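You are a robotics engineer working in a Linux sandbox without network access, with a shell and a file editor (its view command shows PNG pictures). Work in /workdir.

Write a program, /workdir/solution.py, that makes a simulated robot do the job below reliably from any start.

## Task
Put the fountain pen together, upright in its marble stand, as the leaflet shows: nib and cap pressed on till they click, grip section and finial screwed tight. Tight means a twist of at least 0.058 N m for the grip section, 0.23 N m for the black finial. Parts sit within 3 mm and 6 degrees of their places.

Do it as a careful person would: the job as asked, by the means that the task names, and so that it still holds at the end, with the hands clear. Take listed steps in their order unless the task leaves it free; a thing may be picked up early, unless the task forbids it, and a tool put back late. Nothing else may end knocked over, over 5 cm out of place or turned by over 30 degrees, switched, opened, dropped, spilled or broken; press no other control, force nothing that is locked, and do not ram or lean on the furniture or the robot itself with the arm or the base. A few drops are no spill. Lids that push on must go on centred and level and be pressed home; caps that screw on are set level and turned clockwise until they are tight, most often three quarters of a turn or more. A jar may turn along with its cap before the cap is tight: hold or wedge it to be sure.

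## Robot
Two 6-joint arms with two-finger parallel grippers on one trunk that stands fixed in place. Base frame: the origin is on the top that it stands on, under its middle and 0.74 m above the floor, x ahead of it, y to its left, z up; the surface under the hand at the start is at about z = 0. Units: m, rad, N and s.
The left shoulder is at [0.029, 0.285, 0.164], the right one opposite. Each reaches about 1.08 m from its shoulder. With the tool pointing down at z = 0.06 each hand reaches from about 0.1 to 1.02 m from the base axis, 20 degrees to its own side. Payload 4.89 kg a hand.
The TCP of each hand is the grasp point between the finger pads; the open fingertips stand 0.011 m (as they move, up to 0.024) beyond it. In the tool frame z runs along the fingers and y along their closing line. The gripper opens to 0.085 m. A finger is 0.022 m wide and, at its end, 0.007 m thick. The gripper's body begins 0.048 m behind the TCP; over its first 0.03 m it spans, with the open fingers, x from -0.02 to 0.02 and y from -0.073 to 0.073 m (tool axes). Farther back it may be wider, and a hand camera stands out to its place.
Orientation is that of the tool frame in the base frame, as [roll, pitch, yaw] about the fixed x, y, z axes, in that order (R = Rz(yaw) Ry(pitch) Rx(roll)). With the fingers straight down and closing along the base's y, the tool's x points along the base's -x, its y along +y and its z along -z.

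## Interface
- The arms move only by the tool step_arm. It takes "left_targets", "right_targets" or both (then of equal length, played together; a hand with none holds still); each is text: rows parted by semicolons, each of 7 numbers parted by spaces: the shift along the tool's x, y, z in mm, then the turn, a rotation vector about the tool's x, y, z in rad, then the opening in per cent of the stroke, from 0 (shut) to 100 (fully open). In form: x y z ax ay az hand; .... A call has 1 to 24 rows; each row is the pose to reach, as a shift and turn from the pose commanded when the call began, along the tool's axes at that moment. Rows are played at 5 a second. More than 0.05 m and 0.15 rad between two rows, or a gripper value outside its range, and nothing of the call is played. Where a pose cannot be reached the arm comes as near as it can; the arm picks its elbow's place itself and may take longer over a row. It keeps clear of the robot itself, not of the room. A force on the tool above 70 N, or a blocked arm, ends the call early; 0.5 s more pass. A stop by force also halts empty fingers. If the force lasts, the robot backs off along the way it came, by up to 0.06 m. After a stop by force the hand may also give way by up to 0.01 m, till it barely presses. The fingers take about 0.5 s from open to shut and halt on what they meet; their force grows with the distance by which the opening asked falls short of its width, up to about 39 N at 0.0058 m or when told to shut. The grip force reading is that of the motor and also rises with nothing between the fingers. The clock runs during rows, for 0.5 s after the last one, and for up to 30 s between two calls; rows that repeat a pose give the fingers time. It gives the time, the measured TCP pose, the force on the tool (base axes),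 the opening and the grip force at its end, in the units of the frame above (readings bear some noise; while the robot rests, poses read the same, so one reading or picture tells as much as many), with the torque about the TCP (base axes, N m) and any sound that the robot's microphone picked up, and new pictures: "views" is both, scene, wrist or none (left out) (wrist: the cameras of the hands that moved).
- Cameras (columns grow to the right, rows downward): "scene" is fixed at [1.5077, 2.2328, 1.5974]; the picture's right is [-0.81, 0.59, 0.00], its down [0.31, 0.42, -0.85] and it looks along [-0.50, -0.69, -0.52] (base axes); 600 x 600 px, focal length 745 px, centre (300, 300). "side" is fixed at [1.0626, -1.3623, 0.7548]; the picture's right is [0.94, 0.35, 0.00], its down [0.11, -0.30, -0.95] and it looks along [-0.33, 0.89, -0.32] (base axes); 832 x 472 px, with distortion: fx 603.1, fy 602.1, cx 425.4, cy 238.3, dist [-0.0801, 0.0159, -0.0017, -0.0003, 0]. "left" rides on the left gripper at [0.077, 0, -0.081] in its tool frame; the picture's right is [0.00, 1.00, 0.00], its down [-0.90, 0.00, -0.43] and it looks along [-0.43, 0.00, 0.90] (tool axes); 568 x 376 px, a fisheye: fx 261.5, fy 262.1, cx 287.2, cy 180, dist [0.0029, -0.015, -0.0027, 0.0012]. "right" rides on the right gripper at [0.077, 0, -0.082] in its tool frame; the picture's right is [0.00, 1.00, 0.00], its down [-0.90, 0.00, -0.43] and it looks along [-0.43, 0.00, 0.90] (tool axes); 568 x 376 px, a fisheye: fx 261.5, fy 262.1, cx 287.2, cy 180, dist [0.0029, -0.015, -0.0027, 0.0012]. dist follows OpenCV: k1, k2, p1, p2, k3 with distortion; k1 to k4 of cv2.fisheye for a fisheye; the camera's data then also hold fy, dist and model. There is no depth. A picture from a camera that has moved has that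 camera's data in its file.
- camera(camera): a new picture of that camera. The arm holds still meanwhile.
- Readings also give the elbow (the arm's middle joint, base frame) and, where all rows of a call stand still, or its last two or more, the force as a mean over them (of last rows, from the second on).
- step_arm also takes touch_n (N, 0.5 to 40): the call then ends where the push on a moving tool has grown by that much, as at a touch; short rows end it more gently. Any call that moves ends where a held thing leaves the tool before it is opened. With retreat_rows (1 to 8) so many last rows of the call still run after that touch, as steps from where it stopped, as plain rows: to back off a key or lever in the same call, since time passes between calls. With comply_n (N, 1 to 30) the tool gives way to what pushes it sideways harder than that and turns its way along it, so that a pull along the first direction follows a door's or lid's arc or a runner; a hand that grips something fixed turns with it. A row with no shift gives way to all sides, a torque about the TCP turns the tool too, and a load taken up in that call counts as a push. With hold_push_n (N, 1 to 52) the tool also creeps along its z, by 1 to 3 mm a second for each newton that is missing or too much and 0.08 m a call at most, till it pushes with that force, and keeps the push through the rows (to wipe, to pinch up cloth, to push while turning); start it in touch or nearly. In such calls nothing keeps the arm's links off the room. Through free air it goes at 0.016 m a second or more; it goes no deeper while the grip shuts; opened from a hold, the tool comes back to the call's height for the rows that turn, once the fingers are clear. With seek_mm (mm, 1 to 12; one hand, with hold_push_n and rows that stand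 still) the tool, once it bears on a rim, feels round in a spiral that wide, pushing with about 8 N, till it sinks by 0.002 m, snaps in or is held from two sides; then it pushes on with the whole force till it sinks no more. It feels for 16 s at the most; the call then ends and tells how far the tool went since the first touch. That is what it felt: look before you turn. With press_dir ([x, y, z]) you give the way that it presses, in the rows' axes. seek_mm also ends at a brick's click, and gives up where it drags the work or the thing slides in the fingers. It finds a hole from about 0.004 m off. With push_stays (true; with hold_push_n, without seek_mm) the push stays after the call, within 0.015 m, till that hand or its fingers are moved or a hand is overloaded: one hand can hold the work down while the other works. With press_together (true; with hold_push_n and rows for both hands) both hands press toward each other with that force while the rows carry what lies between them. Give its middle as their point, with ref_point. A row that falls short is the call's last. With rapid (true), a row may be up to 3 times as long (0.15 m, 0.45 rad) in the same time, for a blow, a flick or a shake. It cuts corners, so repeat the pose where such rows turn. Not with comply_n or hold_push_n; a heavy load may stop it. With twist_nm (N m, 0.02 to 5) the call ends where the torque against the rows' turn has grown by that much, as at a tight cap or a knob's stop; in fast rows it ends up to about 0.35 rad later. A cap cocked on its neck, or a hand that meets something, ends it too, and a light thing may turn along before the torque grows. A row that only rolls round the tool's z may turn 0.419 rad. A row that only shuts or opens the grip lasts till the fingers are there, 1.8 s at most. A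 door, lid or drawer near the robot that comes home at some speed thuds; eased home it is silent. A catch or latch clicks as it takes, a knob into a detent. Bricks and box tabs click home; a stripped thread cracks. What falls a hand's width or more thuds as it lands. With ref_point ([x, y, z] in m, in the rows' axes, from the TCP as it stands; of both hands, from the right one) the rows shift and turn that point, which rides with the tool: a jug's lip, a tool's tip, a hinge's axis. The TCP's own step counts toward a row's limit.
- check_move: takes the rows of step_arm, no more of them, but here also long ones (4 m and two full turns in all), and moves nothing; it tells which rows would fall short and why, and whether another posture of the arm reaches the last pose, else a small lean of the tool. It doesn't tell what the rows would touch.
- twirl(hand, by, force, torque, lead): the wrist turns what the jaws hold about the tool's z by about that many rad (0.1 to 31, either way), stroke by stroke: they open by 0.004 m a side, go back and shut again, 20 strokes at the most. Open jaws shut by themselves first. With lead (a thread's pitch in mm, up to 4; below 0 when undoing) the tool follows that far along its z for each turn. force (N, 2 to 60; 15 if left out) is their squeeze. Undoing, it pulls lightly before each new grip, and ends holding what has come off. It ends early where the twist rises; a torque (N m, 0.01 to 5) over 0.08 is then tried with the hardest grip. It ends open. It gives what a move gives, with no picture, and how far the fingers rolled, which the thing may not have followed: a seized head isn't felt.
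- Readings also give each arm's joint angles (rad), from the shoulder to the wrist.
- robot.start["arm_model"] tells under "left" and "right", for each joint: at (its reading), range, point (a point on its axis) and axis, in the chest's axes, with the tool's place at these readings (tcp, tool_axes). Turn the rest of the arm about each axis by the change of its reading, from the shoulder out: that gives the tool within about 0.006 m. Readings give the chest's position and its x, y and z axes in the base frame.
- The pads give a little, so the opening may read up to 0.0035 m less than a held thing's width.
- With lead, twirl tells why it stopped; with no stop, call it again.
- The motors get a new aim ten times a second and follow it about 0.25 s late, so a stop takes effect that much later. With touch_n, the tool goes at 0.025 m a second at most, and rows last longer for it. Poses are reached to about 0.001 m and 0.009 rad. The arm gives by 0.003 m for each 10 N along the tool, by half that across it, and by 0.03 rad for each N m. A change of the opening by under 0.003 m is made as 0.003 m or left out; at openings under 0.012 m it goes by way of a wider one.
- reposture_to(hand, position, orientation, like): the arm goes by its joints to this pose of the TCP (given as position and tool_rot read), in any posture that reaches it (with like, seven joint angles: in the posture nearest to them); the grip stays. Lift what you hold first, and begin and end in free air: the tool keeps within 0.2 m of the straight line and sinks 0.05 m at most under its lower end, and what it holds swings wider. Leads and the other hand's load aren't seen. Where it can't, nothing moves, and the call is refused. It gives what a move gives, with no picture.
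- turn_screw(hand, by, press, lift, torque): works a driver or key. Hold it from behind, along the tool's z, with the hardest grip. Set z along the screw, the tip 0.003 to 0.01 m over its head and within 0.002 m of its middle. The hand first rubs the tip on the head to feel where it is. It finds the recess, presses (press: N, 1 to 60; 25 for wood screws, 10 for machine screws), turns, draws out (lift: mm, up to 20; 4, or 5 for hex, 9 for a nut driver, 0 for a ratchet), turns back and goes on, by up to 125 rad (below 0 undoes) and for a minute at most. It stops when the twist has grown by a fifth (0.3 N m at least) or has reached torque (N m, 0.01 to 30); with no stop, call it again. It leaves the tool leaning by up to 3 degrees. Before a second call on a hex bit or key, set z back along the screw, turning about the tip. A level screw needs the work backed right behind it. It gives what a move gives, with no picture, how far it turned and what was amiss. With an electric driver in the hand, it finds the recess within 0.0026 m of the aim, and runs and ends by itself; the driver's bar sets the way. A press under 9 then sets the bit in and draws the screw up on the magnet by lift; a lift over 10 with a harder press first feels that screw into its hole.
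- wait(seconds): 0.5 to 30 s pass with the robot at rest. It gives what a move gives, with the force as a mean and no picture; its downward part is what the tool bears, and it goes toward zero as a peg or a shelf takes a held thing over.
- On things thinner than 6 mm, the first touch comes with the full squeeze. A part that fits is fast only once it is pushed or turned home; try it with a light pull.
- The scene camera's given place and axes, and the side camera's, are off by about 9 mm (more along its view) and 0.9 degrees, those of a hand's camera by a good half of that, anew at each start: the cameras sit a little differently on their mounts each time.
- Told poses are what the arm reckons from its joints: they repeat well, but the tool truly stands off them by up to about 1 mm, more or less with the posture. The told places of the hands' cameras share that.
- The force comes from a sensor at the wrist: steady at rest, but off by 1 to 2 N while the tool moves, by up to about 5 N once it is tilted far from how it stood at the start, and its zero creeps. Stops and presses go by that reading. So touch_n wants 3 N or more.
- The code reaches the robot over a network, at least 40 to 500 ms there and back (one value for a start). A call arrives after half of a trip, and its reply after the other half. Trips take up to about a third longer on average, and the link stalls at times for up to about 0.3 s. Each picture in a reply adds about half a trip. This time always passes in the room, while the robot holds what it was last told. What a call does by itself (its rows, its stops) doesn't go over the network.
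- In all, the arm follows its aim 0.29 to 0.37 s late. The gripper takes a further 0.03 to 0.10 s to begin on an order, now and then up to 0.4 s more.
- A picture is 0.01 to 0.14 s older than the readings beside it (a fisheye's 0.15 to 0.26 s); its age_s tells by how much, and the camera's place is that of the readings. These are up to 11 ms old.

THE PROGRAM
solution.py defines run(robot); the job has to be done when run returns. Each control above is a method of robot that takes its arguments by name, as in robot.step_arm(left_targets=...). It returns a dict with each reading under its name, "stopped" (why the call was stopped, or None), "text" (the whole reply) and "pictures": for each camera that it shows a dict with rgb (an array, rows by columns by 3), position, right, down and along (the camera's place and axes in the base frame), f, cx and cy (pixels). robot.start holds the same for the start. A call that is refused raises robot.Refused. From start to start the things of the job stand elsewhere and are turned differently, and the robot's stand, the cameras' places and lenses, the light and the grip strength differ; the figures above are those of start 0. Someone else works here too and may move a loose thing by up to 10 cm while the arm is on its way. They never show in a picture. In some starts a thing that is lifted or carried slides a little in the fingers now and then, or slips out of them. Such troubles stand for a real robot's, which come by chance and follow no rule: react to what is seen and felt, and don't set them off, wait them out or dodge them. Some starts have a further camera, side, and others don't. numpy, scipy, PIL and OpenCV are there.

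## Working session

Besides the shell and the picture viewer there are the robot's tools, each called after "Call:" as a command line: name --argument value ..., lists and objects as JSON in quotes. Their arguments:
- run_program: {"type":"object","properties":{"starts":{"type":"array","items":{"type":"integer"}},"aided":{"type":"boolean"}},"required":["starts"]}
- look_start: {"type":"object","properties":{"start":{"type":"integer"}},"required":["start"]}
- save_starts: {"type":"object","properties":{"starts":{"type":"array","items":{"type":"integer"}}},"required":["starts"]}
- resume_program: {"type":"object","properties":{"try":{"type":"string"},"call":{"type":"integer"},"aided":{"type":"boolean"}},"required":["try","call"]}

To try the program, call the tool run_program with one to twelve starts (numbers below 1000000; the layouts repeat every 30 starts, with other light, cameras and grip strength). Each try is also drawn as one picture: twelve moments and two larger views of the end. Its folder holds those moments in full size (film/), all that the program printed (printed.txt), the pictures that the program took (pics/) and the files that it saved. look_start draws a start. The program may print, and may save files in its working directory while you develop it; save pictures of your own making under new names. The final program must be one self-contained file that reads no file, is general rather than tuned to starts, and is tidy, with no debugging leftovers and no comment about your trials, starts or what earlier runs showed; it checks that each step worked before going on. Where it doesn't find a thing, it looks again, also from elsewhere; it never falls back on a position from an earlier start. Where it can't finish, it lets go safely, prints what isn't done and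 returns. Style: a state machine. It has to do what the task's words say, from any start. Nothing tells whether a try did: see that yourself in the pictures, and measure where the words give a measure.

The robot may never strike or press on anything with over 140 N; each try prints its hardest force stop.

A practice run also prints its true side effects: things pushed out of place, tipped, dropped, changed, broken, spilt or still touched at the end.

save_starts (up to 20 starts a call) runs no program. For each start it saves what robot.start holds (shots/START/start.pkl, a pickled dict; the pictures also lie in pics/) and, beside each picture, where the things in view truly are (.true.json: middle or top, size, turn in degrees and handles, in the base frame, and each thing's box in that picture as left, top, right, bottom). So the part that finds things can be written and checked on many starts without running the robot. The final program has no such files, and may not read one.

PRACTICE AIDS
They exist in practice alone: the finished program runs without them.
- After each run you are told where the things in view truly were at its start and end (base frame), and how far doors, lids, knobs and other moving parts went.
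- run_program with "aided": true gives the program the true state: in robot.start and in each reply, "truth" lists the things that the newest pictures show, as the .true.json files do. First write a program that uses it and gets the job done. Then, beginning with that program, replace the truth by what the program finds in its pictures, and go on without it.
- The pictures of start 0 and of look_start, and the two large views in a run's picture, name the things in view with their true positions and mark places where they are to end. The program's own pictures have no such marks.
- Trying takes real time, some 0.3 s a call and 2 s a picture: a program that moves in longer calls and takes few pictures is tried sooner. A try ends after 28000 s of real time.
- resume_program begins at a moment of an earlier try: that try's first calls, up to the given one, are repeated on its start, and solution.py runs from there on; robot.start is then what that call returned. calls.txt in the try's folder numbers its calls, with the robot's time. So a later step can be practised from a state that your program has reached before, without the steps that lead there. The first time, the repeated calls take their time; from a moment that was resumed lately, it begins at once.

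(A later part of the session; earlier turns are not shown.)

```bash
cd /workdir && cat src/s80_grasp.py src/s85_work.py
```

```text
# ---------------------------------------------------------------------------
# Choosing how to take a part, where to lay it down, and from where to watch it
# ---------------------------------------------------------------------------

PAD_HALF, PAD_LENGTH = 0.011, 0.0375
GAPE, TIGHT_GAPE = 0.009, 0.005
HOVER = 0.05
DEPTHS = np.array([11, 8, 6.5, 5.5, 4.5, 3.8, 3.2, 2.6, 2.1]) * MM
# Open places on the board, best first.
SPOTS = [(0.125, 0.0)] + [(x, side * y) for x, y in ((0.13, 0.05), (0.04, 0.16), (0.155, 0.16), (0.05, 0.28), (0.14, 0.28))
                          for side in (1, -1)]


def grasp_pose(part, lean, azimuth, spin, low, depth):
    """The tool in a part's frame; its pads cover the axis from a height up, and reach by a depth past it."""
    T, forward = aimed(azimuth, lean, spin), heading(azimuth)
    cosine, sine = np.cos(np.radians(lean)), np.sin(np.radians(lean))
    edge = min(depth / max(cosine, 1e-6), 2 * PAD_HALF)
    corner = depth * forward + (low + edge * sine - (depth - edge * cosine) * cosine / max(sine, 1e-6)) * EZ
    return shifted(T, corner - finger_tip(part.width) * T[:3, 2] - PAD_HALF * (cosine * forward + sine * EZ))


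def from_above(part, height, azimuth):
    """The tool on a part whose foot is at some height on the pen, from the pen's axis."""
    return shifted(grasp_pose(part, 0, azimuth, 0, part.lows[0], PAD_HALF), height * EZ)


def bearing(part, grasp):
    """The length along which the pads bear on a part, well inside their edges."""
    x, _, z = apply(inv(grasp), np.outer(np.linspace(*part.zone, 41), EZ)).T
    beyond = z - finger_tip(part.width)
    return np.ptp(part.zone) * np.mean((np.abs(x) < PAD_HALF - MM) & (beyond < -MM) & (beyond > -PAD_LENGTH))


def contacts(skin):
    """Where jaws that close along y meet some points, given from the middle of their tips, and how well
    they then hold: 0 unless they press on places that face each other well inside the pads, and up to 1."""
    x, y, z = skin[(np.abs(skin[:, 0]) < PAD_HALF + MM) & (skin[:, 2] < 0.5 * MM)].T
    if len(y) < 8 or not 0.002 < np.ptp(y) < 0.032:
        return 0.0, 0.0, 0.0
    inset = np.minimum(PAD_HALF - MM - np.abs(x), -z)
    a, b = (np.flatnonzero((gap < 0.15 * MM) & (inset > 1.5 * MM)) for gap in (y - y.min(), y.max() - y))
    facing = np.hypot(x[a, None] - x[b], z[a, None] - z[b]) < MM + 0.1 * np.ptp(y)
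    return y.min(), y.max(), min(np.minimum(inset[a, None], inset[b])[facing].max(initial=0) / 0.006, 1)


def beside_fingers(tool, points):
    """How far some points are to the side of shut fingers; those beyond their tips are not in their way."""
    x, y, z = np.abs(apply(inv(tool), points)).T
    return np.where(z < finger_tip(0) - MM, np.maximum(x - PAD_HALF, y - 0.0075), 1.0)


def yielded(skin, tool, things):
    """The least move on the level that frees some points from shut fingers and from fixed things; None if they jam."""
    move, radius = pose(), np.linalg.norm(skin.std(0))

    def room(points):
        return np.minimum(beside_fingers(tool, points), things.distances(points).min(0) + MM)

    for _ in range(12):
        points = apply(move, skin)
        rooms = room(points)
        point, depth = points[rooms.argmin()], -rooms.min()
        if depth < 0.2 * MM:
            return move
        normal = (room(point + 1e-5 * np.array([EX, EY])) + depth) / 1e-5
        if depth > 0.003 or not 0.3 < normal @ normal < 3:
            break
        lever = np.cross(point - points.mean(0), [*normal, 0])[2] / radius
        move = about(points.mean(0), np.r_[normal, 0, 0, 0, lever / radius] * depth / (normal @ normal + lever ** 2)) @ move
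    return None


def top_station(part):
    """The height of a part's foot at which all of it is clear above the pen."""
    pen_top = max([SOCKET.bounds[1, 2]] + [p.seat + p.length for p in PARTS[:PARTS.index(part)]])
    return pen_top + 0.016 - part.shape.bounds[0, 2]


def ring_marks(T, radius, *heights):
    return apply(T, [radius * heading(phi) + z * EZ for phi in range(0, 360, 60) for z in heights])


@dataclasses.dataclass(eq=False)
class Grasp:
    merit: float
    tool: np.ndarray
    width: float
    opening: float
    style: tuple = None     # grasps of one style need the same room at the pen
    hand: str = None
    travel: tuple = (0, 0, 0)       # for a shove: how the tool moves on,
    outcome: np.ndarray = None      # and the pose in which it should leave the part


def best_first(grasps):
    return sorted(grasps, key=lambda grasp: -grasp.merit)


class Planner:
    def __init__(self, mover):
        self.mover, self.rig, self.scene = mover, mover.rig, mover.scene

    def approach(self, solids, tool, width):
        """(merit, opening) for jaws that come down round something; None if they don't fit."""
        for gape in (GAPE, TIGHT_GAPE):
            jaws = hand_balls(width + gape)
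            around = solids.room(np.vstack([placed(backed(tool, by), jaws) for by in (0.012, 0.03)]))
            if around > 1.5 * MM and solids.room(placed(tool, np.vstack([jaws, hand_balls(width)]))) > 0.9 * MM:
                return min(around / 0.01, 0.6) + gape / 0.015, width + gape
        return None

    def grips(self, part, P):
        """The ways in which the jaws fit round a part in some pose, so as to put it on the pen."""
        upright = abs(P[2, 2]) > 0.9
        azimuths = azimuth_of(P[0] if upright else -P[2]) + (np.arange(0, 360, 15) if upright else np.arange(-36, 37, 12))
        solids = self.scene.solids(without=[part]).near(P[:3, 3], 0.2)
        own = Solids([(pose(middle), half, 0.0) for middle, half in part.shape.boxes()]) if part.shape.boxes() else None
        pads = np.vstack([hand_balls(part.width + TIGHT_GAPE), hand_balls(part.width)])
        pads = pads[pads[:, 3] == 0]
        found = []
        for lean, azimuth, low, spin in itertools.product(part.leans, azimuths, part.lows, (0, 180)):
            R = P[:3, :3] @ aimed(azimuth, lean)[:3, :3]
            if R[2, 2] > -0.6 or (spin and not lean):
                continue
            for depth in DEPTHS if lean else DEPTHS[:1]:
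                G = grasp_pose(part, lean, azimuth, spin, low, depth)
                if solids.room(placed(P @ G, pads)) > 0.95 * MM and (own is None or own.room(placed(G, pads)) > 0.3 * MM):
                    break
            else:
                continue
            borne = bearing(part, G) / min(np.ptp(part.zone), 0.012)
            way_in = self.approach(solids, P @ G, part.width) if borne > 0.35 else None
            if way_in:
                merit = min(borne, 1) + min(2 * depth / part.width, 0.7) + way_in[0] - 1.5 * abs(R[2, 1]) - lean / 300
                found.append(Grasp(merit, P @ G, part.width, way_in[1], (lean, spin, low, depth)))
        return best_first(found)

    def pinches(self, part, P):
        """The ways in which the jaws can lift a part at all, anywhere along it or by its ends; plain ones first."""
        solids = self.scene.solids(without=[part]).near(P[:3, 3], 0.2)
        skin = apply(P, part.skin)
        azimuths = azimuth_of(P[:3, 2]) + np.arange(0, 360, 15 if abs(P[2, 2]) > 0.9 else 90)
        for pitches, rolls in (([0], [0]), ([-15, 15, -30, 30, -45, 45], [0]), ([0, -20, 20, -40, 40], [-10, 10, -20, 20])):
            found = []
            for azimuth, pitch, roll in grid(azimuths, pitches, rolls):
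                frame = pose(apply(P, part.zone.mean() * EZ)) @ aimed(azimuth, pitch) @ turn(EX, roll)
                local = apply(inv(frame), skin)
                for middle in np.arange(-0.032, 0.033, 0.004):
                    for tip in local[:, 2].max() - np.array([1, 2, 3, 4, 5.5, 7, 10, 13]) * MM:
                        left, right, hold = contacts(local - [middle, 0, tip])
                        tool = frame @ pose([middle, (left + right) / 2, tip - finger_tip(right - left)])
                        way_in = hold and self.approach(solids, tool, right - left)
                        if way_in:
                            merit = way_in[0] + hold - abs(middle) / 0.02 - (right - left) / 0.06 - abs(pitch) / 100 - abs(roll) / 40
                            found.append(Grasp(merit, tool, right - left, way_in[1]))
                            break
            yield from best_first(found)

    def shoves(self, part, P):
        """The ways in which shut fingers can push a part out into the open."""
        scene, jaws, skin = self.scene, hand_balls(0), apply(P, part.skin[::3])
        things, solids = Solids.of(scene.bodies([part])), scene.solids([part]).near(P[:3, 3], 0.2)
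        own, middle = Solids.of([(part.shape, P)]), skin.mean(0)
        floor = ground(scene.board, middle)

        def openness(points):
            inside = (MAT_BOX[1] - np.abs(apply(inv(scene.board @ MAT_BOX[0]), points)))[:, :2].min()
            return min(things.distances(points).min(), inside - 0.01, 0.03)

        found, before = [], openness(skin)
        for azimuth, spin, (toward, lean), aside in itertools.product(
                range(0, 360, 15), (0, 90), ((0, 0), (0, 20), (90, 20), (-90, 20)), np.arange(-0.024, 0.025, 0.003)):
            way, tool = heading(azimuth), aimed(azimuth + toward, lean, spin)
            tips = apply(tool, jaws[jaws[:, 3] == 0, :3])
            tool = shifted(tool, (middle - finger_tip(0) * tool[:3, 2] + aside * np.cross(EZ, way)) * [1, 1, 0]
                           + (floor + 0.0015 - tips[:, 2].min()) * EZ)
            track = [shifted(tool, along * way) for along in np.arange(-0.06, 0.11, 0.0025)]
            first = next((i for i, T in enumerate(track[:30]) if beside_fingers(T, skin).min() < 0.003), 0) - 1
            descent = np.vstack([placed(backed(track[first], by), jaws) for by in (0, 0.012, 0.03)])
            if first < 0 or min(solids.room(descent), own.room(descent)) < 1.4 * MM:
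                continue
            move, best = pose(), None
            for T in track[first:first + 32]:
                step = yielded(apply(move, skin), T, things)
                if step is None or solids.room(placed(T, jaws)) < 1.4 * MM:
                    break
                move, travel = step @ move, (T - track[first])[:3, 3]
                gain = openness(apply(move, skin)) - before
                merit = gain / 0.01 - np.linalg.norm(rotvec(move)) / 2 - np.linalg.norm(travel) / 0.1 - lean / 100
                if gain > 0.002 and (best is None or merit > best.merit):
                    best = Grasp(merit, track[first], 0.0, 0.0, travel=travel, outcome=move @ P)
            found += [best, dataclasses.replace(best, tool=best.tool @ turn(EZ, 180))] if best else []
        return best_first(found)

    def reachable(self, part, grasps):
        """Some grasps, each with every hand that can reach it."""
        space = functools.cache(lambda hand, opening: self.mover.space(hand, opening, [part]))
        for grasp in grasps:
            for hand in HANDS if grasp.tool[1, 3] > 0 else HANDS[::-1]:
                room = space(hand, grasp.opening).room
                end = shifted(grasp.tool, grasp.travel)
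                if room(grasp.tool, end) > 0 and room(backed(grasp.tool, HOVER), backed(end, HOVER), shifted(end, 0.04 * EZ)) > 0.002:
                    yield dataclasses.replace(grasp, hand=hand)

    def spins(self, hand, part, hold):
        """(room, spin) for the turns about the pen's axis in which a hand can put on what it holds."""
        scene = self.scene
        if scene.solids([part]).room(placed(scene.on_axis(part.release) @ inv(hold), hand_balls(part.width))) < 0.2 * MM:
            return []
        space, found = self.mover.space(hand, part.width + GAPE, [part, *scene.pen]), []
        for spin in np.arange(-180, 180, 10):
            tools = [scene.on_axis(height, spin) @ inv(hold) for height in (part.release, top_station(part) + 0.01)]
            room = space.room(*tools, backed(tools[0], 0.035))
            if room > 0.006:
                joints = space.arm.joints(tools[0])
                found.append((min(room, 0.03, 0.1 * min(*(joints - space.arm.low), *(space.arm.high - joints))), spin))
        return sorted(found, key=lambda item: -item[0] + abs(item[1]) * (1e-4 if part.front else 1e-7))

    def direct(self, part, P, rooms):
        """Grasps from which a part can go straight onto the pen; rooms keeps the room there by hand and style."""
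        for grasp in self.reachable(part, self.grips(part, P)):
            key = grasp.hand, grasp.style
            if key not in rooms:
                rooms[key] = max([room for room, _ in self.spins(grasp.hand, part, inv(grasp.tool) @ P)], default=0)
            if rooms[key]:
                grasp.merit += rooms[key] / 0.06
                yield grasp

    def resting_places(self, hand, part, hold, lay, rooms):
        """Poses in which a hand can lay down a part: the way it lay, for a direct grasp to follow; or else anyhow."""
        scene = self.scene
        space = self.mover.space(hand, part.width + GAPE, [part])
        things = Solids.of(scene.bodies([part]))
        tiers = [(levelled(part, lay), 2.4), (levelled(part, lay), 0.0), *[(rest, 0.0) for rest in part.rests]]
        for way, least in tiers + [(aimed(0, 0) @ hold, None)]:
            for (x, y), yaw in itertools.product(SPOTS, sorted(range(-180, 180, 30), key=abs)):
                P = turn(EZ, yaw) @ way
                P = grounded(part, shifted(P, apply(scene.board, [x, y, 0]) - part.middle(P)), scene.board)
                tool = P @ inv(hold)
                if (things.room(placed(P, part.balls)) > 0.02 and space.room(shifted(tool, 0.006 * EZ)) > 0.002
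                        and space.room(shifted(tool, 0.04 * EZ), backed(tool, HOVER)) > 0.006
                        and (least is None or any(grasp.merit > least for grasp in itertools.islice(self.direct(part, P, rooms), 3)))):
                    yield P

    def lookouts(self, hand, marks, bodies, other, dips, distances, liking):
        """Poses from which a hand's camera sees some marks past some bodies, best first.

        other: balls of the other arm; liking: how good a direction of view is."""
        space, target = self.mover.space(hand, STROKE, other=other, blanket=BLANKET), marks.mean(0)
        eyes = []
        for azimuth, dip, distance in grid(np.arange(0, 360, 15), dips, distances):
            along = heading(azimuth) * np.cos(np.radians(dip)) - EZ * np.sin(np.radians(dip))
            eye = target - distance * along
            beyond = trace(bodies, eye, unit(marks - eye))[0] - np.linalg.norm(marks - eye, axis=1)
            seen = np.mean(np.where(beyond > 0.1, 1.0, 0.7) * (beyond > 0))
            eyes.append((seen ** 2 * liking(along) / (distance + 0.1), eye, along))
        for _, eye, along in sorted(eyes, key=lambda item: -item[0]):
            for pitch, roll in itertools.product((-5, -20, 8), (180, 0, 120, -120, 60, -60)):
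                T = pose(eye, axes(along, np.cross(along, EZ))) @ turn(EZ, roll) @ turn(EX, pitch) @ inv(MOUNT)
                if space.room(T) > 0.012:
                    yield T
                    break

    def twist(self, hand, part, azimuths, by, other=None):
        """(azimuth, degrees): where a hand from above can turn a part farthest toward a given turn; or None."""
        space = self.mover.space(hand, part.width + GAPE, self.scene.pen, other)

        @functools.cache
        def wrist(azimuth):
            tools = [self.scene.stand @ from_above(part, part.seat + up, azimuth) for up in (0, part.thread + 0.035)]
            return space.arm.joints(tools[0])[5] if space.room(*tools) > 0.006 else np.nan

        def reach(azimuth):
            turned, step = 0, 10 * np.sign(by)
            while abs(turned) < abs(by) and abs(wrist((azimuth + turned + step) % 360) - wrist((azimuth + turned) % 360)) < 1:
                turned += step
            return np.clip(turned, -abs(by), abs(by))

        ways = [(azimuth, reach(azimuth)) for azimuth in azimuths if not np.isnan(wrist(azimuth % 360))]
        return max(ways, key=lambda way: abs(way[1]) - 2 * abs(wrist(way[0] % 360)), default=None)

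    def holds(self, part, heights):
        """(hand, pose from the pen's axis) of the ways to hold a part of the pen from the side, roomiest first."""
        scene, found = self.scene, []
        others = scene.solids(without=[p for p in scene.pen if p is not CLIP])
        for hand in HANDS:
            space = self.mover.space(hand, part.width + 2 * GAPE, scene.pen)
            for lean, azimuth in grid((85, 78, 70), np.arange(0, 360, 8)):
                poses = [pose(height * EZ) @ backed(aimed(azimuth, lean, 180), finger_tip(part.width) - 0.01) for height in heights]
                if space.arm.joints(scene.stand @ poses[0]) is None:
                    continue
                H = next((H for H in poses if others.room(placed(scene.stand @ H, hand_balls(part.width))) > 0.7 * MM), None)
                room = -1 if H is None else space.room(*[scene.stand @ backed(H, by) for by in (0, 0.02, 0.04)])
                if room > 0.005:
                    joints = space.arm.joints(scene.stand @ H)
                    slack = min(*(joints - space.arm.low), *(space.arm.high - joints))
                    found.append((min(room, 0.015, 0.1 * slack) + lean * 1e-4, hand, H))
        return [(hand, H) for _, hand, H in sorted(found, key=lambda item: -item[0])]

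    def teams(self, part):
        """(holding hand, its pose from the pen's axis, (first azimuth, stroke) for the other) to screw a part on."""
        base, heights = COUNTERHOLD[part]
        found = []
        for hand, H in self.holds(base, heights)[:40]:
            other = self.mover.swept(hand, [self.scene.stand @ H], base.width + GAPE)
            way = self.twist(OTHER[hand], part, np.arange(0, 360, 10), -160, other)
            if way and way[1] <= -50:
                found.append((min(-way[1], 120) - 1.5 * len(found), hand, H, way))
        return [team[1:] for team in sorted(found, key=lambda team: -team[0])]


# ---------------------------------------------------------------------------
# What the hands do
# ---------------------------------------------------------------------------

EMPTY = 0.002           # jaws that are shut to less than this hold nothing
LIKELY, SURE = 0.3, 0.45    # merits of a sighting
SEEN, WELL_SEEN = 0.3, 0.55  # shares of a part's edges that a fit has found


def spin_of(T):
    return azimuth_of(T[:3, 0])


def rolling(degrees, pace, sink=0.0):
    count = min(int(abs(degrees) / pace) + 1, 24)
    return [pose(share * sink * EZ) @ turn(EZ, share * degrees) for share in np.arange(1, count + 1) / count]


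class Worker:
    def __init__(self, robot):
        self.rig, self.scene = Rig(robot), Scene()
        self.mover = Mover(self.rig, self.scene)
        self.planner = Planner(self.mover)

    # Looking

    def look(self, hand):
        return self.rig.look(hand, mat_points(self.scene.board))

    def view_of(self, point, distances, liking):
        """A picture of a place on the board from above, or None."""
        marks = ring_marks(pose(point), 0.012, 0.004)
        bodies = self.scene.bodies(without=self.scene.loose)
        for hand in HANDS if point[1] > 0 else HANDS[::-1]:
            places = self.planner.lookouts(hand, marks, bodies, None, (58, 70), distances, liking)
            if any(self.mover.go(hand, T, STROKE) for T in itertools.islice(places, 5)):
                return self.look(hand)
        return None

    def post(self, worker, tools, width, marks, liking):
        """Post the other hand where it sees some marks on the pen, clear of a hand that works in some poses."""
        hand, swept = OTHER[worker], self.mover.swept(worker, tools + [self.rig.tool(worker)], width + GAPE)
        places = self.planner.lookouts(hand, marks, [(hand_shape(width), tools[0])], swept, (12, 22, 35), (0.11, 0.13, 0.16, 0.2), liking)
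        if not any(self.mover.try_go(hand, T, STROKE) for T in itertools.islice(places, 12)):
            self.mover.park(hand)

    def fit_pen(self, hand, part, guesses, enough=WELL_SEEN):
        """Look with both hands, and fit the pen with a part that is on it or held over it, from the best of some guesses."""
        views, fits = [self.look(h) for h in HANDS], []
        for guess in guesses:
            fits.append(PenFit(self.rig, self.scene, views, hand, part if part in self.scene.pen else None, guess))
            if fits[-1].support_of(part)[0] > enough:
                break
        fit = max(fits, key=lambda fit: np.prod(fit.support_of(part)))
        self.scene.stand = fit.level_stand()
        return fit

    # Taking and letting go

    def holding(self, hand):
        return self.rig.width(hand) > EMPTY

    def grip(self, hand, width):
        """Shut the jaws on something of a known width; if they meet none, they open and draw back."""
        opening = self.rig.opening[hand]
        self.rig.jaws(hand, 0)
        found = self.rig.width(hand)
        if not max(width - 0.0035, EMPTY) < found < width + 0.002:
            self.let_go(hand, opening)
            raise Trouble(f"the {hand} jaws shut to {found / MM:.1f} mm, not {width / MM:.1f}")

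    def let_go(self, hand, opening, by=HOVER):
        self.rig.jaws(hand, opening)
        self.rig.shift(hand, -by * self.rig.tool(hand)[:3, 2])

    def reach(self, hand, tool, point=None):
        """Go along the fingers to a pose, gently at the end.  With a point of the tool, that is placed exactly."""
        rig, start = self.rig, self.rig.tool(hand)
        *aside, distance = (inv(start) @ tool)[:3, 3]
        if np.hypot(*aside) > 0.015 or distance > 0.1:
            raise Trouble(f"the {hand} hand is not in line with its grasp")
        stopped = rig.slide(hand, backed(tool, distance - 0.005))["stopped"]
        if point is not None:
            rig.settle(hand, backed(tool, distance - 0.005), point)
        stopped = stopped or rig.shift(hand, (inv(rig.tool(hand)) @ tool)[2, 3] * tool[:3, 2], 0.004, touch_n=5)["stopped"]
        short = (inv(rig.tool(hand)) @ tool)[2, 3]
        if stopped:
            rig.shift(hand, -(0.0008 if short < 0.0015 else distance - short) * tool[:3, 2])
        if stopped and short >= 0.0015:
            raise Trouble(f"the {hand} hand met something {short / MM:.0f} mm short of its grasp")

    def take(self, part, grasp):
        """From above a loose part: see that it is still there, grasp it and lift it."""
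        rig, scene, hand = self.rig, self.scene, grasp.hand
        hold = inv(grasp.tool) @ scene.loose[part]
        others = scene.bodies([part]) + [(SHEET, scene.board)]
        P, fit = refine(part, scene.loose[part], [self.look(hand)], others, level=True)
        share, count = fit.support()
        if share < SEEN or count < 8:
            raise Trouble(f"the {part.name} is not where it was")
        scene.loose[part] = P
        self.reach(hand, P @ inv(hold))
        self.grip(hand, grasp.width)
        scene.held[hand] = part, hold
        del scene.loose[part]
        scene.untouched.discard(part)
        self.carefully(hand, rig.shift(hand, 0.04 * EZ))

    def on_pen(self, hand):
        """The pose, from the stand, of what a hand holds, if that is about in line with the pen; else None."""
        T = inv(self.scene.stand) @ self.rig.tool(hand) @ self.scene.held[hand][1]
        return T if np.hypot(*T[:2, 3]) < 0.03 else None

    def draw_up(self, hand):
        """Lift what a hand holds straight off the pen."""
        T = self.on_pen(hand)
        lacking = 0 if T is None else top_station(self.scene.held[hand][0]) - T[2, 3]
        if lacking > 0.004:
            self.carefully(hand, self.rig.shift(hand, lacking * EZ))

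    def push(self, part, shove):
        """From above, put shut fingers beside a loose part and push it along."""
        rig, hand = self.rig, shove.hand
        self.reach(hand, shove.tool, np.zeros(3))
        rig.shift(hand, shove.travel, 0.004, touch_n=5)
        rig.shift(hand, -0.003 * unit(shove.travel))
        rig.shift(hand, -HOVER * shove.tool[:3, 2])
        rig.jaws(hand, GAPE)
        self.scene.loose[part] = shove.outcome

    def carefully(self, hand, reply):
        if reply["stopped"] or not self.holding(hand):
            raise Trouble(f"the {hand} hand's load: {reply['stopped'] or 'gone'}")

    def set_down(self, hand, P):
        """From above, lower what a hand holds to a pose on the mat, and leave it there."""
        rig, (part, hold) = self.rig, self.scene.held[hand]
        rig.shift(hand, (P[2, 3] - (rig.tool(hand) @ hold)[2, 3]) * EZ, 0.003, touch_n=4)
        del self.scene.held[hand]
        self.scene.loose[part] = P
        self.let_go(hand, rig.width(hand) + GAPE)

    # Work on the pen from above

    def over(self, part, azimuth):
        """The pose in which a hand waits over a part of the pen, and the one in which it grips it."""
        tool = self.scene.stand @ from_above(part, self.scene.pen[part][2, 3], azimuth)
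        return backed(tool, part.length - part.lows[0] + 0.015), tool

    def hover(self, hand, part, azimuth):
        if not self.mover.go(hand, self.over(part, azimuth)[0], part.width + GAPE):
            raise Trouble(f"the {hand} hand finds no way to the {part.name}")

    def seize(self, hand, part, azimuth, axis):
        """From over it, grip a part of the pen on the axis that a fit has given."""
        self.reach(hand, axis @ from_above(part, self.scene.pen[part][2, 3], azimuth), np.zeros(3))
        self.grip(hand, part.width)

    def release(self, hand, part):
        self.let_go(hand, part.width + GAPE, part.length - part.lows[0] + 0.015)

    def roll(self, hand, degrees, pace, sink=0.0, **options):
        """Turn a hand clockwise by so many degrees a row; gives how far it went, and whether it was stopped."""
        before = self.rig.tool(hand)
        stopped = self.rig.rows(hand, rolling(degrees, pace, sink), **options)["stopped"]
        return spin_of(inv(before) @ self.rig.tool(hand)), bool(stopped)

    def stroke(self, hand, part, degrees, pace, twist):
        """One stroke of screwing, from a grip to a new one; gives the same as roll."""
        done, stopped = self.roll(hand, degrees, pace, PITCH * degrees / 360, twist_nm=twist)
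        back = rolling(-done, 23)
        rows = [pose()] + back + back[-1:] * 3
        self.rig.rows(hand, rows, [part.width + GAPE] * (len(rows) - 1) + [0])
        return done, stopped
```

```bash
cd /workdir && cat src/s90_job.py dev/job.py dev/ld.py dev/tl.py dev/ed.py dev/build.py
```

```text
# ---------------------------------------------------------------------------
# The job, as a state machine: each state is a method that gives the next one
# ---------------------------------------------------------------------------

State = enum.Enum("State", "SURVEY NEXT SEARCH FIND PICK SHOVE LAY_DOWN CARRY ALIGN INSERT VERIFY "
                           "PRESS FACE HOLD SCREW TIGHTEN RECOVER GIVE_UP FINISH DONE")
# How often a state may come up for one part.
PATIENCE = collections.defaultdict(lambda: 12, {State.SURVEY: 4, State.SEARCH: 70, State.FIND: 25, State.ALIGN: 30})
# For the left hand, and mirrored for the right: x, y, z over the board, azimuth, lean, opening.
SURVEY_POSES = [(0.03, 0.2, 0.15, -90, 0, 0.085), (0.04, 0.06, 0.13, -140, 0, 0.03), (0.08, 0.1, 0.13, 0, 10, 0.05),
                (0.02, 0.16, 0.15, 90, 0, 0.015)]
SEARCH_SPOTS = grid([-0.11, 0.02, 0.15], [-0.36, -0.22, -0.075, 0.075, 0.22, 0.36], [0.0])


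class Job(Worker):
    def __init__(self, robot):
        super().__init__(robot)
        self.todo = [None] + PARTS
        self.visits = collections.Counter()
        self.doubts = []
        self.trouble = None
        self.hand = self.spin = self.axis = self.lay = self.team = None
        self.spots, self.refuted, self.tried = [], [], []

    @property
    def part(self):
        return self.todo[0]

    def run(self):
        state = State.SURVEY
        while state is not State.DONE:
            state = self.step(state)

    def step(self, state):
        self.visits[state] += 1
        if self.visits[state] > PATIENCE[state]:
            self.trouble = f"{state.name.lower()} did not succeed; the last trouble: {self.trouble}"
            state = State.GIVE_UP
        try:
            return getattr(self, state.name.lower())()
        except Trouble as trouble:
            self.trouble = trouble
            return State.RECOVER

    def survey(self):
        """Find the board, calibrate the cameras on it, and note where the parts seem to be."""
        rig, scene, views = self.rig, self.scene, []
        for hand in HANDS:
            rise, spin = (0, 90) if self.visits[State.SURVEY] == 1 else (0.05, -50)
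            rig.slide(hand, shifted(rig.tool(hand), rise * EZ) @ turn(EZ, spin * SIDE[hand]))
            rig.grey[hand] = None
            views.append(rig.look(hand, mat_points(pose([0.5, 0, MAT_TOP]))))
        scene.board = scene.stand = find_board(views)
        if scene.board is None:
            return State.SURVEY
        scene.loose = {part: scene.board @ part.holder for part in PARTS if part.holder is not None}
        for hand in HANDS:
            self.mover.park(OTHER[hand])
            for x, y, z, azimuth, lean, opening in SURVEY_POSES:
                tool = scene.board @ pose([x, y * SIDE[hand], z]) @ aimed(azimuth * SIDE[hand], lean)
                if self.mover.try_go(hand, tool, opening):
                    views.append(self.look(hand))
        if calibrate(rig, scene, views).support()[0] < 0.4:
            return State.SURVEY
        scene.loose = {part: T for part, (merit, T) in locate(scene, views, PARTS).items() if merit > LIKELY}
        return State.NEXT

    def next(self):
        self.todo.pop(0)
        self.visits.clear()
        self.spots, self.refuted, self.tried = [], [], []
        self.rig.heard = ""
        return State.FIND if self.todo else State.FINISH

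    def note(self, views, point, least):
        """Take from pictures of a place where the present part is, and the others that are near or unknown."""
        if not track_board(self.scene, views):
            raise Trouble("the board is not where it was")
        loose = self.scene.loose
        parts = [part for part in self.todo if part not in loose or np.linalg.norm(part.middle(loose[part]) - point) < 0.11]
        seen = locate(self.scene, views, parts)
        loose.pop(self.part, None)
        loose.update({part: T for part, (merit, T) in seen.items() if merit > (least if part is self.part else SURE)})

    def search(self):
        """Look over the board for the part, one place after the other."""
        self.spots = self.spots or list(apply(self.scene.board, SEARCH_SPOTS))
        spot, toward = self.spots.pop(0), heading(137 * self.visits[State.SEARCH])
        view = self.view_of(spot, (0.2, 0.25), lambda along: 3 + along @ toward)
        if view:
            self.note([view], spot, LIKELY)
        place = self.scene.loose.get(self.part)
        if place is not None and sum(apart(self.part, place, T) < 0.015 for T in self.refuted) > self.visits[State.SEARCH] // 18:
            del self.scene.loose[self.part]
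        return State.FIND if self.part in self.scene.loose else State.SEARCH

    def search_near(self, point):
        self.spots = sorted([point * [1, 1, 0] + MAT_TOP * EZ, *apply(self.scene.board, SEARCH_SPOTS)],
                            key=lambda spot: np.linalg.norm(spot - point))
        return State.SEARCH

    def find(self):
        """Look closely, from two sides, at where the part is thought to be."""
        part, scene = self.part, self.scene
        if part not in scene.loose and part not in scene.untouched:
            return State.SEARCH
        thought, views = scene.loose[part] if part in scene.loose else scene.board @ part.holder, []
        point = part.middle(thought)
        toward = heading(azimuth_of(thought[:3, 2]) + 45 + 110 * self.visits[State.FIND])
        for _ in range(2):
            views.append(self.view_of(point, (0.15, 0.18), lambda along: 1.2 + along @ toward))
            if views[-1] is None:
                raise Trouble(f"no camera gets near the {part.name}")
            toward = np.cross(EZ, unit(point - views[-1].T[:3, 3]))
        self.note(views, point, SURE if self.visits[State.FIND] < 4 else LIKELY)
        if part in scene.loose:
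            return State.PICK if apart(part, scene.loose[part], thought) < 0.03 else State.FIND
        self.refuted.append(thought)
        return State.SEARCH if self.spots else self.search_near(point)

    def approach(self, grasps):
        """Take a hand to above the first of some grasps that it gets to; gives that grasp, or None."""
        for grasp in grasps:
            if self.mover.go(grasp.hand, backed(grasp.tool, HOVER), grasp.opening):
                self.hand, self.spots = grasp.hand, []
                self.tried.append(grasp.tool)
                return grasp
        return None

    def untried(self, grasps, count):
        """The first so many of some grasps that are unlike those that have failed."""
        def new(grasp):
            ways = [inv(T) @ grasp.tool for T in self.tried]
            return all(np.linalg.norm(way[:3, 3]) > 0.004 or np.linalg.norm(rotvec(way)) > 0.3 for way in ways)

        return itertools.islice(filter(new, grasps), count)

    def pick(self):
        """Take the part so that it can go onto the pen; failing that, just so as to lay it down better."""
        part, planner = self.part, self.planner
        self.lay = self.scene.loose[part]
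        grasp = (self.approach(best_first(self.untried(planner.direct(part, self.lay, {}), 12))[:4])
                 or self.approach(self.untried(planner.reachable(part, planner.pinches(part, self.lay)), 6)))
        if grasp is None:
            return State.SHOVE
        self.take(part, grasp)
        return State.CARRY if grasp.style else State.LAY_DOWN

    def shove(self):
        """Push a part that the jaws can't get round out into the open."""
        part, planner = self.part, self.planner
        shove = self.approach(self.untried(planner.reachable(part, planner.shoves(part, self.lay)), 8))
        if shove is None:
            self.tried = []
            raise Trouble(f"the jaws can't get at the {part.name}")
        self.push(part, shove)
        return State.FIND

    def lay_down(self):
        """Lay the part in an open place, turned so that it can be grasped well."""
        part, hold = self.scene.held[self.hand]
        self.draw_up(self.hand)
        for P in itertools.islice(self.planner.resting_places(self.hand, part, hold, self.lay, {}), 8):
            if self.mover.go(self.hand, shifted(P @ inv(hold), 0.03 * EZ)):
                self.set_down(self.hand, P)
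                return State.FIND
        raise Trouble(f"there is no place to lay the {part.name} down")

    def carry(self):
        """Bring the part over the pen, and the other hand to where it sees both."""
        rig, scene, hand = self.rig, self.scene, self.hand
        part, hold = scene.held[hand]
        self.draw_up(hand)
        for _, self.spin in self.planner.spins(hand, part, hold)[:6]:
            tools = [scene.on_axis(z, self.spin) @ inv(hold) for z in (part.entry + 0.005, part.release, top_station(part))]
            if self.mover.go(hand, tools[2]):
                sight = azimuth_of(scene.stand[:3, 3] - (tools[0] @ MOUNT)[:3, 3])
                marks = ring_marks(scene.on_axis(part.entry), part.width / 2, -0.006, 0.008)
                self.post(hand, tools + [backed(tools[1], HOVER)], rig.width(hand), marks,
                          lambda along: 0.6 + abs(along @ heading(sight + 90)))
                return State.ALIGN
        return State.LAY_DOWN

    def align(self):
        """See how the part sits in the hand and over the pen, and bring it into line just above it."""
        rig, scene, hand = self.rig, self.scene, self.hand
        part, hold = scene.held[hand]
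        middle = apply(hold, part.zone.mean() * EZ)
        slides = [np.zeros(6)] + [sign * np.r_[way] for sign in (1, -1)
                                  for way in ((0, 0, 0.006, 0, 0, 0), (0.006, 0, 0, 0, 0, 0), (0, 0, 0, 0, 0.3, 0))]
        fit = self.fit_pen(hand, part, [about(middle, six) @ hold for six in slides])
        if not self.holding(hand):
            raise Trouble(f"the {part.name} has slipped out")
        if fit.support_of(part)[0] < SEEN:
            return State.LAY_DOWN
        scene.held[hand], self.axis = (part, fit.hold), fit.axis
        height = (inv(fit.axis) @ rig.tool(hand) @ fit.hold)[2, 3]

        def tool_at(z, aside=0.0):
            return fit.axis @ turn(EZ, self.spin) @ pose([aside, 0, z]) @ inv(fit.hold)

        if angle(fit.hold[:3, 2], hold[:3, 2]) > 8 or apart(part, fit.hold, hold) > 0.004:
            return State.CARRY
        if height > part.entry + 0.009:
            aside = 0.0015 if part is CLIP else 0.0
            rig.slide(hand, tool_at(height, aside))
            self.carefully(hand, rig.slide(hand, tool_at(part.entry + 0.005, aside), 0.004, touch_n=6))
            return State.ALIGN
        rig.settle(hand, tool_at(part.entry + 0.003), fit.hold[:3, 3])
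        return State.INSERT

    def insert(self):
        """Lower the part onto the pen, and let go if it has gone on."""
        rig, scene, hand = self.rig, self.scene, self.hand
        part, hold = scene.held[hand]

        def height():
            return (inv(self.axis) @ rig.tool(hand) @ hold)[2, 3]

        rig.shift(hand, (part.release - height()) * self.axis[:3, 2], 0.002, touch_n=8)
        if not self.holding(hand):
            raise Trouble(f"the {part.name} has slipped out")
        if height() > part.release + 0.0025:
            rig.shift(hand, (part.entry + 0.005 - height()) * self.axis[:3, 2])
            return State.ALIGN if self.visits[State.INSERT] % 3 else State.LAY_DOWN
        scene.pen[part] = pose(height() * EZ) @ turn(EZ, self.spin)
        del scene.held[hand]
        self.let_go(hand, part.width + GAPE)
        return State.VERIFY

    def verify(self):
        """See that the part sits on the pen, as low and straight as it should before it is fastened."""
        part, scene = self.part, self.scene
        rest, left_at = part.seat + (MM if part.pushes else part.thread), scene.pen[part]
        guesses = [shifted(left_at, (rest - left_at[2, 3]) * EZ)] + [left_at] * bool(abs(left_at[2, 3] - rest) > 0.003)
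        fit = self.fit_pen(self.hand, part, guesses, enough=1)
        T = fit.pen[part]
        if fit.support_of(part)[0] < SEEN:
            del scene.pen[part]
            return self.search_near(scene.stand[:3, 3])
        if T[2, 3] > rest + 0.0025 or angle(T[:3, 2], EZ) > 10:
            del scene.pen[part]
            scene.loose[part] = fit.axis @ T
            return State.PICK
        scene.pen[part] = pose(rest * EZ) @ turn(EZ, spin_of(T))
        return State.PRESS if part.pushes else State.HOLD if part.thread else State.FACE if part.front else State.NEXT

    def turner(self, part, by):
        """Choose the hand and azimuth from which to turn a part of the pen by so much; gives the azimuth and turn."""
        azimuths = np.arange(0, 360, 10)
        if part is CLIP:
            azimuths = np.round(spin_of(self.scene.pen[CLIP])) + grid([0, 180], range(-30, 31, 10)).sum(1)
        for hand in (self.hand, OTHER[self.hand]):
            for other in (self.mover.swept(OTHER[hand], [self.rig.tool(OTHER[hand])]), None):
                way = self.planner.twist(hand, part, azimuths, by, other)
                if way and abs(way[1]) >= min(abs(by), 60):
                    self.hand = hand
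                    return way
        raise Trouble(f"no hand gets over the {part.name}")

    def press(self):
        """Press the part on, harder each time, till it clicks."""
        part, rig = self.part, self.rig
        azimuth, _ = self.turner(part, 0)
        self.hover(self.hand, part, azimuth)
        self.seize(self.hand, part, azimuth, self.fit_pen(self.hand, part, [self.scene.pen[part]]).axis)
        clicked = False
        for force in part.pushes:
            rig.rows(self.hand, [pose()] * 8, hold_push_n=force)
            clicked = "snap" in rig.heard or "click" in rig.heard
            if clicked:
                break
        rig.rows(self.hand, [pose()] * 5, hold_push_n=2)
        self.release(self.hand, part)
        if not clicked and self.visits[State.PRESS] < 3:
            return State.PRESS
        self.doubts += [f"the {part.name} did not click"] * (not clicked)
        self.scene.pen[part][2, 3] = part.seat
        return State.FACE if part.front else State.NEXT

    def face(self):
        """Turn the nib or the clip toward the front; once the finial is on, the whole pen."""
        part, scene = self.part, self.scene
        shown = part if part.front else CLIP
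        first = self.visits[State.FACE] == 1
        azimuth, by = self.turner(part, -spin_of(scene.pen[shown]))
        self.hover(self.hand, part, azimuth)
        if first:
            waiting, gripping = self.over(part, azimuth)
            tools = [waiting] + [gripping @ turn(EZ, spin) for spin in np.linspace(0, -by, 5)]
            best = EY if shown is NIB else EX
            self.post(self.hand, tools, part.width, ring_marks(scene.on_axis(0.142), 0.006, -0.006, 0.012),
                      lambda along: 0.1 + abs(along @ best) ** 2 * (shown is NIB or along[0] < 0))
        spins = (0, 40, -40, 80, -80, 130, -130, 180) if first else (0, 15, -15)
        fit = self.fit_pen(self.hand, shown, [scene.pen[shown] @ turn(EZ, spin) for spin in spins], enough=1)
        spin = spin_of(fit.pen[shown])
        scene.pen[shown] = pose(shown.seat * EZ) @ turn(EZ, spin)
        if abs(spin) < (3.5 if shown is NIB else 2.5) or self.visits[State.FACE] > 5:
            self.doubts += [f"the {shown.name} faces {spin:.0f} degrees off the front"] * bool(abs(spin) > 5)
            return State.NEXT
        azimuth, by = self.turner(part, -spin)
        self.hover(self.hand, part, azimuth)
        self.seize(self.hand, part, azimuth, fit.axis)
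        done, _ = self.roll(self.hand, -by, 10)
        self.release(self.hand, part)
        scene.pen[shown] = scene.pen[shown] @ turn(EZ, -done)
        return State.FACE

    def hold(self):
        """Hold the pen from the side, so that it can't turn along while the part is screwed on."""
        base = COUNTERHOLD[self.part][0]
        for hand in HANDS:
            self.mover.park(hand)
        for holder, H, way in self.planner.teams(self.part)[:6]:
            self.hand, self.team = OTHER[holder], way
            if (self.mover.go(holder, backed(self.scene.stand @ H, 0.04), base.width + 2 * GAPE)
                    and self.mover.try_go(self.hand, self.over(self.part, way[0])[0], self.part.width + GAPE)):
                axis = self.fit_pen(holder, self.part, [self.scene.pen[self.part]]).axis
                self.reach(holder, axis @ H)
                self.grip(holder, base.width)
                return State.SCREW
        raise Trouble(f"no hand gets to hold the {base.name}")

    def screw(self):
        """Screw the part down by two turns or so, or till it is snug."""
        part, hand, (azimuth, by) = self.part, self.hand, self.team
        fit = self.fit_pen(hand, part, [self.scene.pen[part]])
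        if fit.support_of(part)[0] < SEEN:
            raise Trouble(f"the {part.name} is not seen on the pen")
        height = np.clip(fit.pen[part][2, 3], part.seat, part.seat + part.thread)
        self.scene.pen[part] = pose(height * EZ)
        self.seize(hand, part, azimuth, fit.axis)
        turned, snug = 0, False
        while turned < 720 and not snug:
            done, snug = self.stroke(hand, part, -by, 22, 0.1)
            turned += done
        height = max(height - PITCH * turned / 360, part.seat)
        self.scene.pen[part] = pose(height * EZ)
        if snug and height < part.seat + 0.002:
            return State.TIGHTEN
        self.release(hand, part)
        return State.SCREW

    def tighten(self):
        """Turn on slowly till the twist is well over what is asked."""
        part, hand, tight = self.part, self.hand, False
        for twist in part.torques:
            tight = self.stroke(hand, part, min(-self.team[1], 60), 2.6, twist)[1]
            if tight:
                break
        self.release(hand, part)
        if not tight and self.visits[State.TIGHTEN] < 3:
            return State.SCREW
        self.doubts += [f"the {part.name} may not be tight"] * (not tight)
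        self.scene.pen[part] = pose(part.seat * EZ)
        self.let_go(OTHER[hand], self.rig.width(OTHER[hand]) + 2 * GAPE, 0.04)
        return State.FACE if part is FINIAL else State.NEXT

    def free_hands(self):
        """Let go of the pen."""
        for hand in HANDS:
            if hand not in self.scene.held and self.rig.opening[hand] == 0:
                self.let_go(hand, self.rig.width(hand) + GAPE, 0.04)

    def recover(self):
        """After a step that failed: free the hands, and go on from what is known of the part."""
        rig, scene, part, hand = self.rig, self.scene, self.part, self.hand
        if part is None:
            return State.SURVEY
        self.free_hands()
        if hand not in scene.held:
            return State.VERIFY if part in scene.pen else State.FIND
        place, on_pen = part.middle(rig.tool(hand) @ scene.held[hand][1]), self.on_pen(hand)
        rig.shift(hand, 0.02 * EZ)
        if self.holding(hand):
            return State.CARRY
        del scene.held[hand]
        rig.jaws(hand, part.width + GAPE)
        if on_pen is None:
            return self.search_near(place)
        scene.pen[part] = pose(part.entry * EZ) @ turn(EZ, spin_of(on_pen))
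        return State.VERIFY

    def give_up(self):
        """Let go safely, and note what is left to do."""
        self.doubts.append(f"{self.trouble}; not put on: " + ", ".join(part.name for part in self.todo if part))
        with contextlib.suppress(Trouble):
            self.free_hands()
            if self.hand in self.scene.held:
                self.lay_down()
        return State.FINISH

    def finish(self):
        """Take the hands away, and tell what is not done or could not be made sure of."""
        for hand in (HANDS + HANDS[:1]) * (self.scene.board is not None):
            with contextlib.suppress(Trouble):
                self.mover.park(hand)
        print("Not done: " + "; ".join(self.doubts) + "." if self.doubts else "The pen is put together.")
        return State.DONE


def run(robot):
    Job(robot).run()
"""dev wrapper: logging, truth, state pickles.  solution.py: exec(open(job.py)); run=make(...)"""
import sys; sys.path.insert(0,'/workdir/dev')
import build, pickle, time, glob, os, traceback, copy, io
exec(build.source())
np.set_printoptions(precision=4, suppress=True, linewidth=170)
NAMES={'barrel':'pen barrel','ink cartridge':'ink cartridge','gold band':'gold band','grip section':'grip section','gold nib':'gold nib','cap':'teal pen cap','pocket clip':'pocket clip','black finial':'black finial'}
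class Pk(pickle.Pickler):
    def persistent_id(s,o):
        if isinstance(o,Part): return ('part',o.name)
        if isinstance(o,State): return ('state',o.name)
class Unpk(pickle.Unpickler):
    def persistent_load(s,i): return State[i[1]] if i[0]=='state' else next(p for p in PARTS if p.name==i[1])
SKIP=('rig','scene','mover','planner','n','log','t0','out','full','stop','truths','quiet')
def snapshot(j):
    return dict(job={k:(str(v) if isinstance(v,Trouble) else v) for k,v in j.__dict__.items() if k not in SKIP and isinstance(v,(list,dict,tuple,str,int,float,np.ndarray,np.number,type(None),Trouble,set))},
        scene=dict(j.scene.__dict__),rig={k:v for k,v in j.rig.__dict__.items() if k in('offset','mount','grey','opening','heard')},n=j.n)
def dumps(o):
    f=io.BytesIO(); Pk(f).dump(o); return f.getvalue()
def loads(b): return Unpk(io.BytesIO(b)).load()
def restore(j,d):
    j.__dict__.update(d['job']); j.scene.__dict__.update(d['scene']); j.rig.__dict__.update(d['rig']); j.n=d['n']
_locate,_refine,_calibrate,_track=locate,refine,calibrate,track_board
def track_board(scene,views):
    b=scene.board; r=_track(scene,views)
    if J and (not r or b is not scene.board): J.say('  BOARD',r,((scene.board-b)[:2,3]*1e3).round(1))
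    return r
J=None
def locate(scene,views,parts):
    r=_locate(scene,views,parts)
    if J: J.say('  seen '+', '.join('%s %.2f%s'%(p.name[-4:],m,J.err(p,T)) for p,(m,T) in r.items() if m>0.2 or p is J.part))
    return r
def calibrate(rig,scene,views):
    f=_calibrate(rig,scene,views)
    if J: J.say('  cal %.2f n%d'%(f.support()[0],len(views)),scene.board[:2,3],'off',(f.x[3:6]*1e3).round(1),(f.x[12:15]*1e3).round(1))
    return f
class Dev(Job):
    maxsearch,maxrecover=8,4
    def __init__(s,robot,stop=None):
        global J
        super().__init__(robot); J=s; s.n=0; s.log=[]; s.out=open('log.txt','w'); s.stop=stop; s.truths={}; s.full=[]; s.t0=time.time()
        call,look=s.rig.call,s.rig.look
        def counted(name,**k):
            s.n+=1; r=call(name,**k)
            for t in r.get('truth') or []: s.truths[t['name']]=t
            if r.get('stopped') or r.get('heard'):
                h='left' if 'left_targets' in k else 'right'
                s.say('  #%d %s %s F%s T%s w%.1f'%(s.n,(r.get('stopped') or '')[:60],r.get('heard') or '',r[h+'_contact_force'],r[h+'_wrist_torque'],r[h+'_grip_width']*1e3))
            return r
        def looked(h,pts):
            v=look(h,pts); d=dict(v.__dict__); d.update(rgb=v.rgb.astype(np.uint8),image=None,maps=None,broad=None,grey=s.rig.grey[h],tools=dict(v.tools),n=s.n,truth=s.rig.read.get('truth'),tag=s.full[-1][0],snap=dumps(snapshot(s)))
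            s.log.append((v,d)); return v
        s.rig.call,s.rig.look=counted,looked
    def say(s,*a): print(*a,file=s.out,flush=True)
    def err(s,p,T):
        t=s.truths.get(NAMES[p.name])
        return '' if t is None else '(%.0f)'%(np.linalg.norm(p.middle(T)[:2]-t['centre'][:2])*1e3)
    def fit_pen(s,hand,part,guesses,*a,**k):
        before=s.scene.stand; f=super().fit_pen(hand,part,guesses,*a,**k); held=part not in s.scene.pen
        T=inv(f.axis)@f.tool@f.hold if held else f.pen[part]; t=s.truths.get(NAMES[part.name])
        txt=''
        if held: D=inv(s.scene.held[hand][1])@f.hold; txt='dhold %s %.0f'%((D[:3,3]*1e3).round(1),angle(D[:3,2],EZ))
        s.say('  fit #%d %.2f/%d all %.2f'%(s.n,*f.support_of(part),f.support()[0]),(T[:3,3]*1e3).round(1),'tilt %.1f spin %.0f'%(angle(T[:3,2],EZ),spin_of(T)),txt,'st',((s.scene.stand-before)[:2,3]*1e3).round(1),
              '' if t is None else 'TRUE z%.0f t%s y%s'%(t['foot_top_z'][0]*1e3-9,t['tilt'],t['yaw']-90))
        return f
    def take(s,part,g):
        s.say('  grasp %s %.1f %s open %.0f'%(g.hand,g.merit,g.style and tuple(round(float(x),4) for x in g.style),g.opening*1e3)); super().take(part,g); s.say('  w%.1f'%(s.rig.width(g.hand)*1e3))
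    def step(s,state):
        name=s.todo[0].name[-4:].strip() if s.todo and s.todo[0] else ''
        s.full.append((name+' '+state.name,s.n,dumps((state,snapshot(s)))))
        if (s.stop and s.stop(s,state)) or s.visits[State.SEARCH]>s.maxsearch or s.visits[State.RECOVER]>s.maxrecover: s.say('STOP'); print('DEV STOP',s.full[-1][0]); return State.DONE
        s.say('%s %s #%d t%.0f r%.0f'%(name,state.name,s.n,s.rig.read['clock'],time.time()-s.t0))
        r=super().step(state)
        if r is State.RECOVER: s.say('  TROUBLE',s.trouble)
        return r
    def go(s,state):
        try:
            while state is not State.DONE: state=s.step(state)
        except Exception: s.say(traceback.format_exc()); print(traceback.format_exc()[-700:])
        for v,d in s.log: d['T']=v.T
        pickle.dump([d for v,d in s.log],open('views.pkl','wb')); pickle.dump(dict(states=s.full,start={k:s.rig.robot.start[k] for k in('arm_model','chest position')}),open('states.pkl','wb'))
        odd=collections.Counter(t for t,_,_ in s.full if t.split()[-1] in('RECOVER','SEARCH','LAY_DOWN','SHOVE','GIVE_UP'))
        print('calls',s.n,'clock %.0f real %.0f'%(s.rig.read['clock'],time.time()-s.t0),dict(odd))
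def make(resume=None,stop=None,only=None):
    def run(robot):
        state=State.SURVEY
        if resume:
            D=pickle.load(open(glob.glob(f'/workdir/runs/{resume[0]}*/states.pkl')[0],'rb'))
            for k,v in D['start'].items(): robot.start.setdefault(k,v)
        j=Dev(robot,stop)
        if only:
            j.todo=[None]+only[int(os.getcwd().split('start')[-1].split('_')[0])%30]; j.stop=lambda j,state: state is State.INSERT
        if resume:
            state,d=loads([b for t,n,b in D['states'] if n==resume[1]][0]); restore(j,d)
        j.go(state)
    return run
"""offline loader for Job runs"""
exec(open('/workdir/dev/job.py').read())
from view import sheet,zoom,gam
from PIL import Image
def unpack(d):
    v=View.__new__(View); v.__dict__.update(d); v.tools=dict(v.tools); v.rgb=v.rgb.astype(np.float32); v.develop(v.grey); return v
def raw(run): return pickle.load(open(glob.glob(f'/workdir/runs/{run}*/views.pkl')[0],'rb'))
def views(run,*ns): return [unpack(d) for d in raw(run) if d['n'] in ns]
st0=pickle.load(open('/workdir/shots/0/start.pkl','rb'))
class R0: start=st0
def job_at(v):
    j=Job(R0); restore(j,loads(v.snap))
    for h in HANDS:
        T=v.tools[h]; j.rig.read[h+'_position']=T[:3,3]-j.rig.offset[h]; j.rig.read[h+'_tool_rot']=Rotation.from_matrix(T[:3,:3]).as_euler('xyz'); j.rig.read[h+'_grip_width']=v.widths[h]
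    return j
def draw(v,fitted,rest=(),c=None,r=None,s=2,span=2,g=0.8,ry=None,cam=None):
    kept=v.T; v.T=v.T if cam is None else cam
    if c is None: c=v.size/2; r=c[0]; ry=c[1]
    elif len(c)==3: c=v.project(np.array(c))
    ry=ry or r; im=gam(zoom(v.rgb.astype(np.uint8),c,r,s,ry),g)
    if len(fitted):
      o,loc,pix,n,i,ou=expected_edges(v,list(fitted)+list(rest),len(fitted))
      if len(o):
        f,cl=seek_edges(v,pix,n,i,ou,span)
        for p,q,k in zip(pix,pix+f[:,None]*n,cl):
            P=(p-c+[r,ry])*s; Q=(q-c+[r,ry])*s
            cv2.circle(im,tuple((P*16).astype(int)),10,(255,0,0) if k>0 else (255,0,255),-1,cv2.LINE_AA,4)
            if k>0: cv2.line(im,tuple((P*16).astype(int)),tuple((Q*16).astype(int)),(0,255,0),1,cv2.LINE_AA,4)
    v.T=kept; return im
def tru(v,part): return next((t for t in v.truth or [] if t['name']==NAMES[part.name]),None)
import pickle,sys,glob
V=pickle.load(open(glob.glob(f'/workdir/runs/{sys.argv[1]}*/views.pkl')[0],'rb')); last={}
for d in V:
    ch=[]
    for t in d['truth'] or []:
        if len(sys.argv)>2 and not any(w in t['name'] for w in sys.argv[2:]): continue
        k=(t['centre'],t['yaw'],t['tilt']); o=last.get(t['name'])
        if o is None or max(abs(a-b) for a,b in zip(o[0],k[0]))>0.0015 or abs(o[1]-k[1])>2: ch.append('%s %s y%s t%s'%(t['name'][-6:],*k)); last[t['name']]=k
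    if ch: print(d['n'],d['tag'],d['hand'][0],'|'.join(ch))
def sub(p,old,new):
    p='/workdir/src/'+p if '/' not in p else p
    s=open(p).read(); assert s.count(old)==1,(p,s.count(old),old); open(p,'w').write(s.replace(old,new))
def between(p,a,b,new):
    p='/workdir/src/'+p if '/' not in p else p
    s=open(p).read(); i=s.index(a); j=s.index(b,i) if b else len(s); open(p,'w').write(s[:i]+new+s[j:])
import glob
def source(upto='s99'):
    return ''.join(open(f).read() for f in sorted(glob.glob('/workdir/src/s*.py')) if f.split('/')[-1][:3] <= upto)
def write_lib():
    open('/workdir/dev/lib.py','w').write(source())
if __name__=='__main__':
    write_lib()
```

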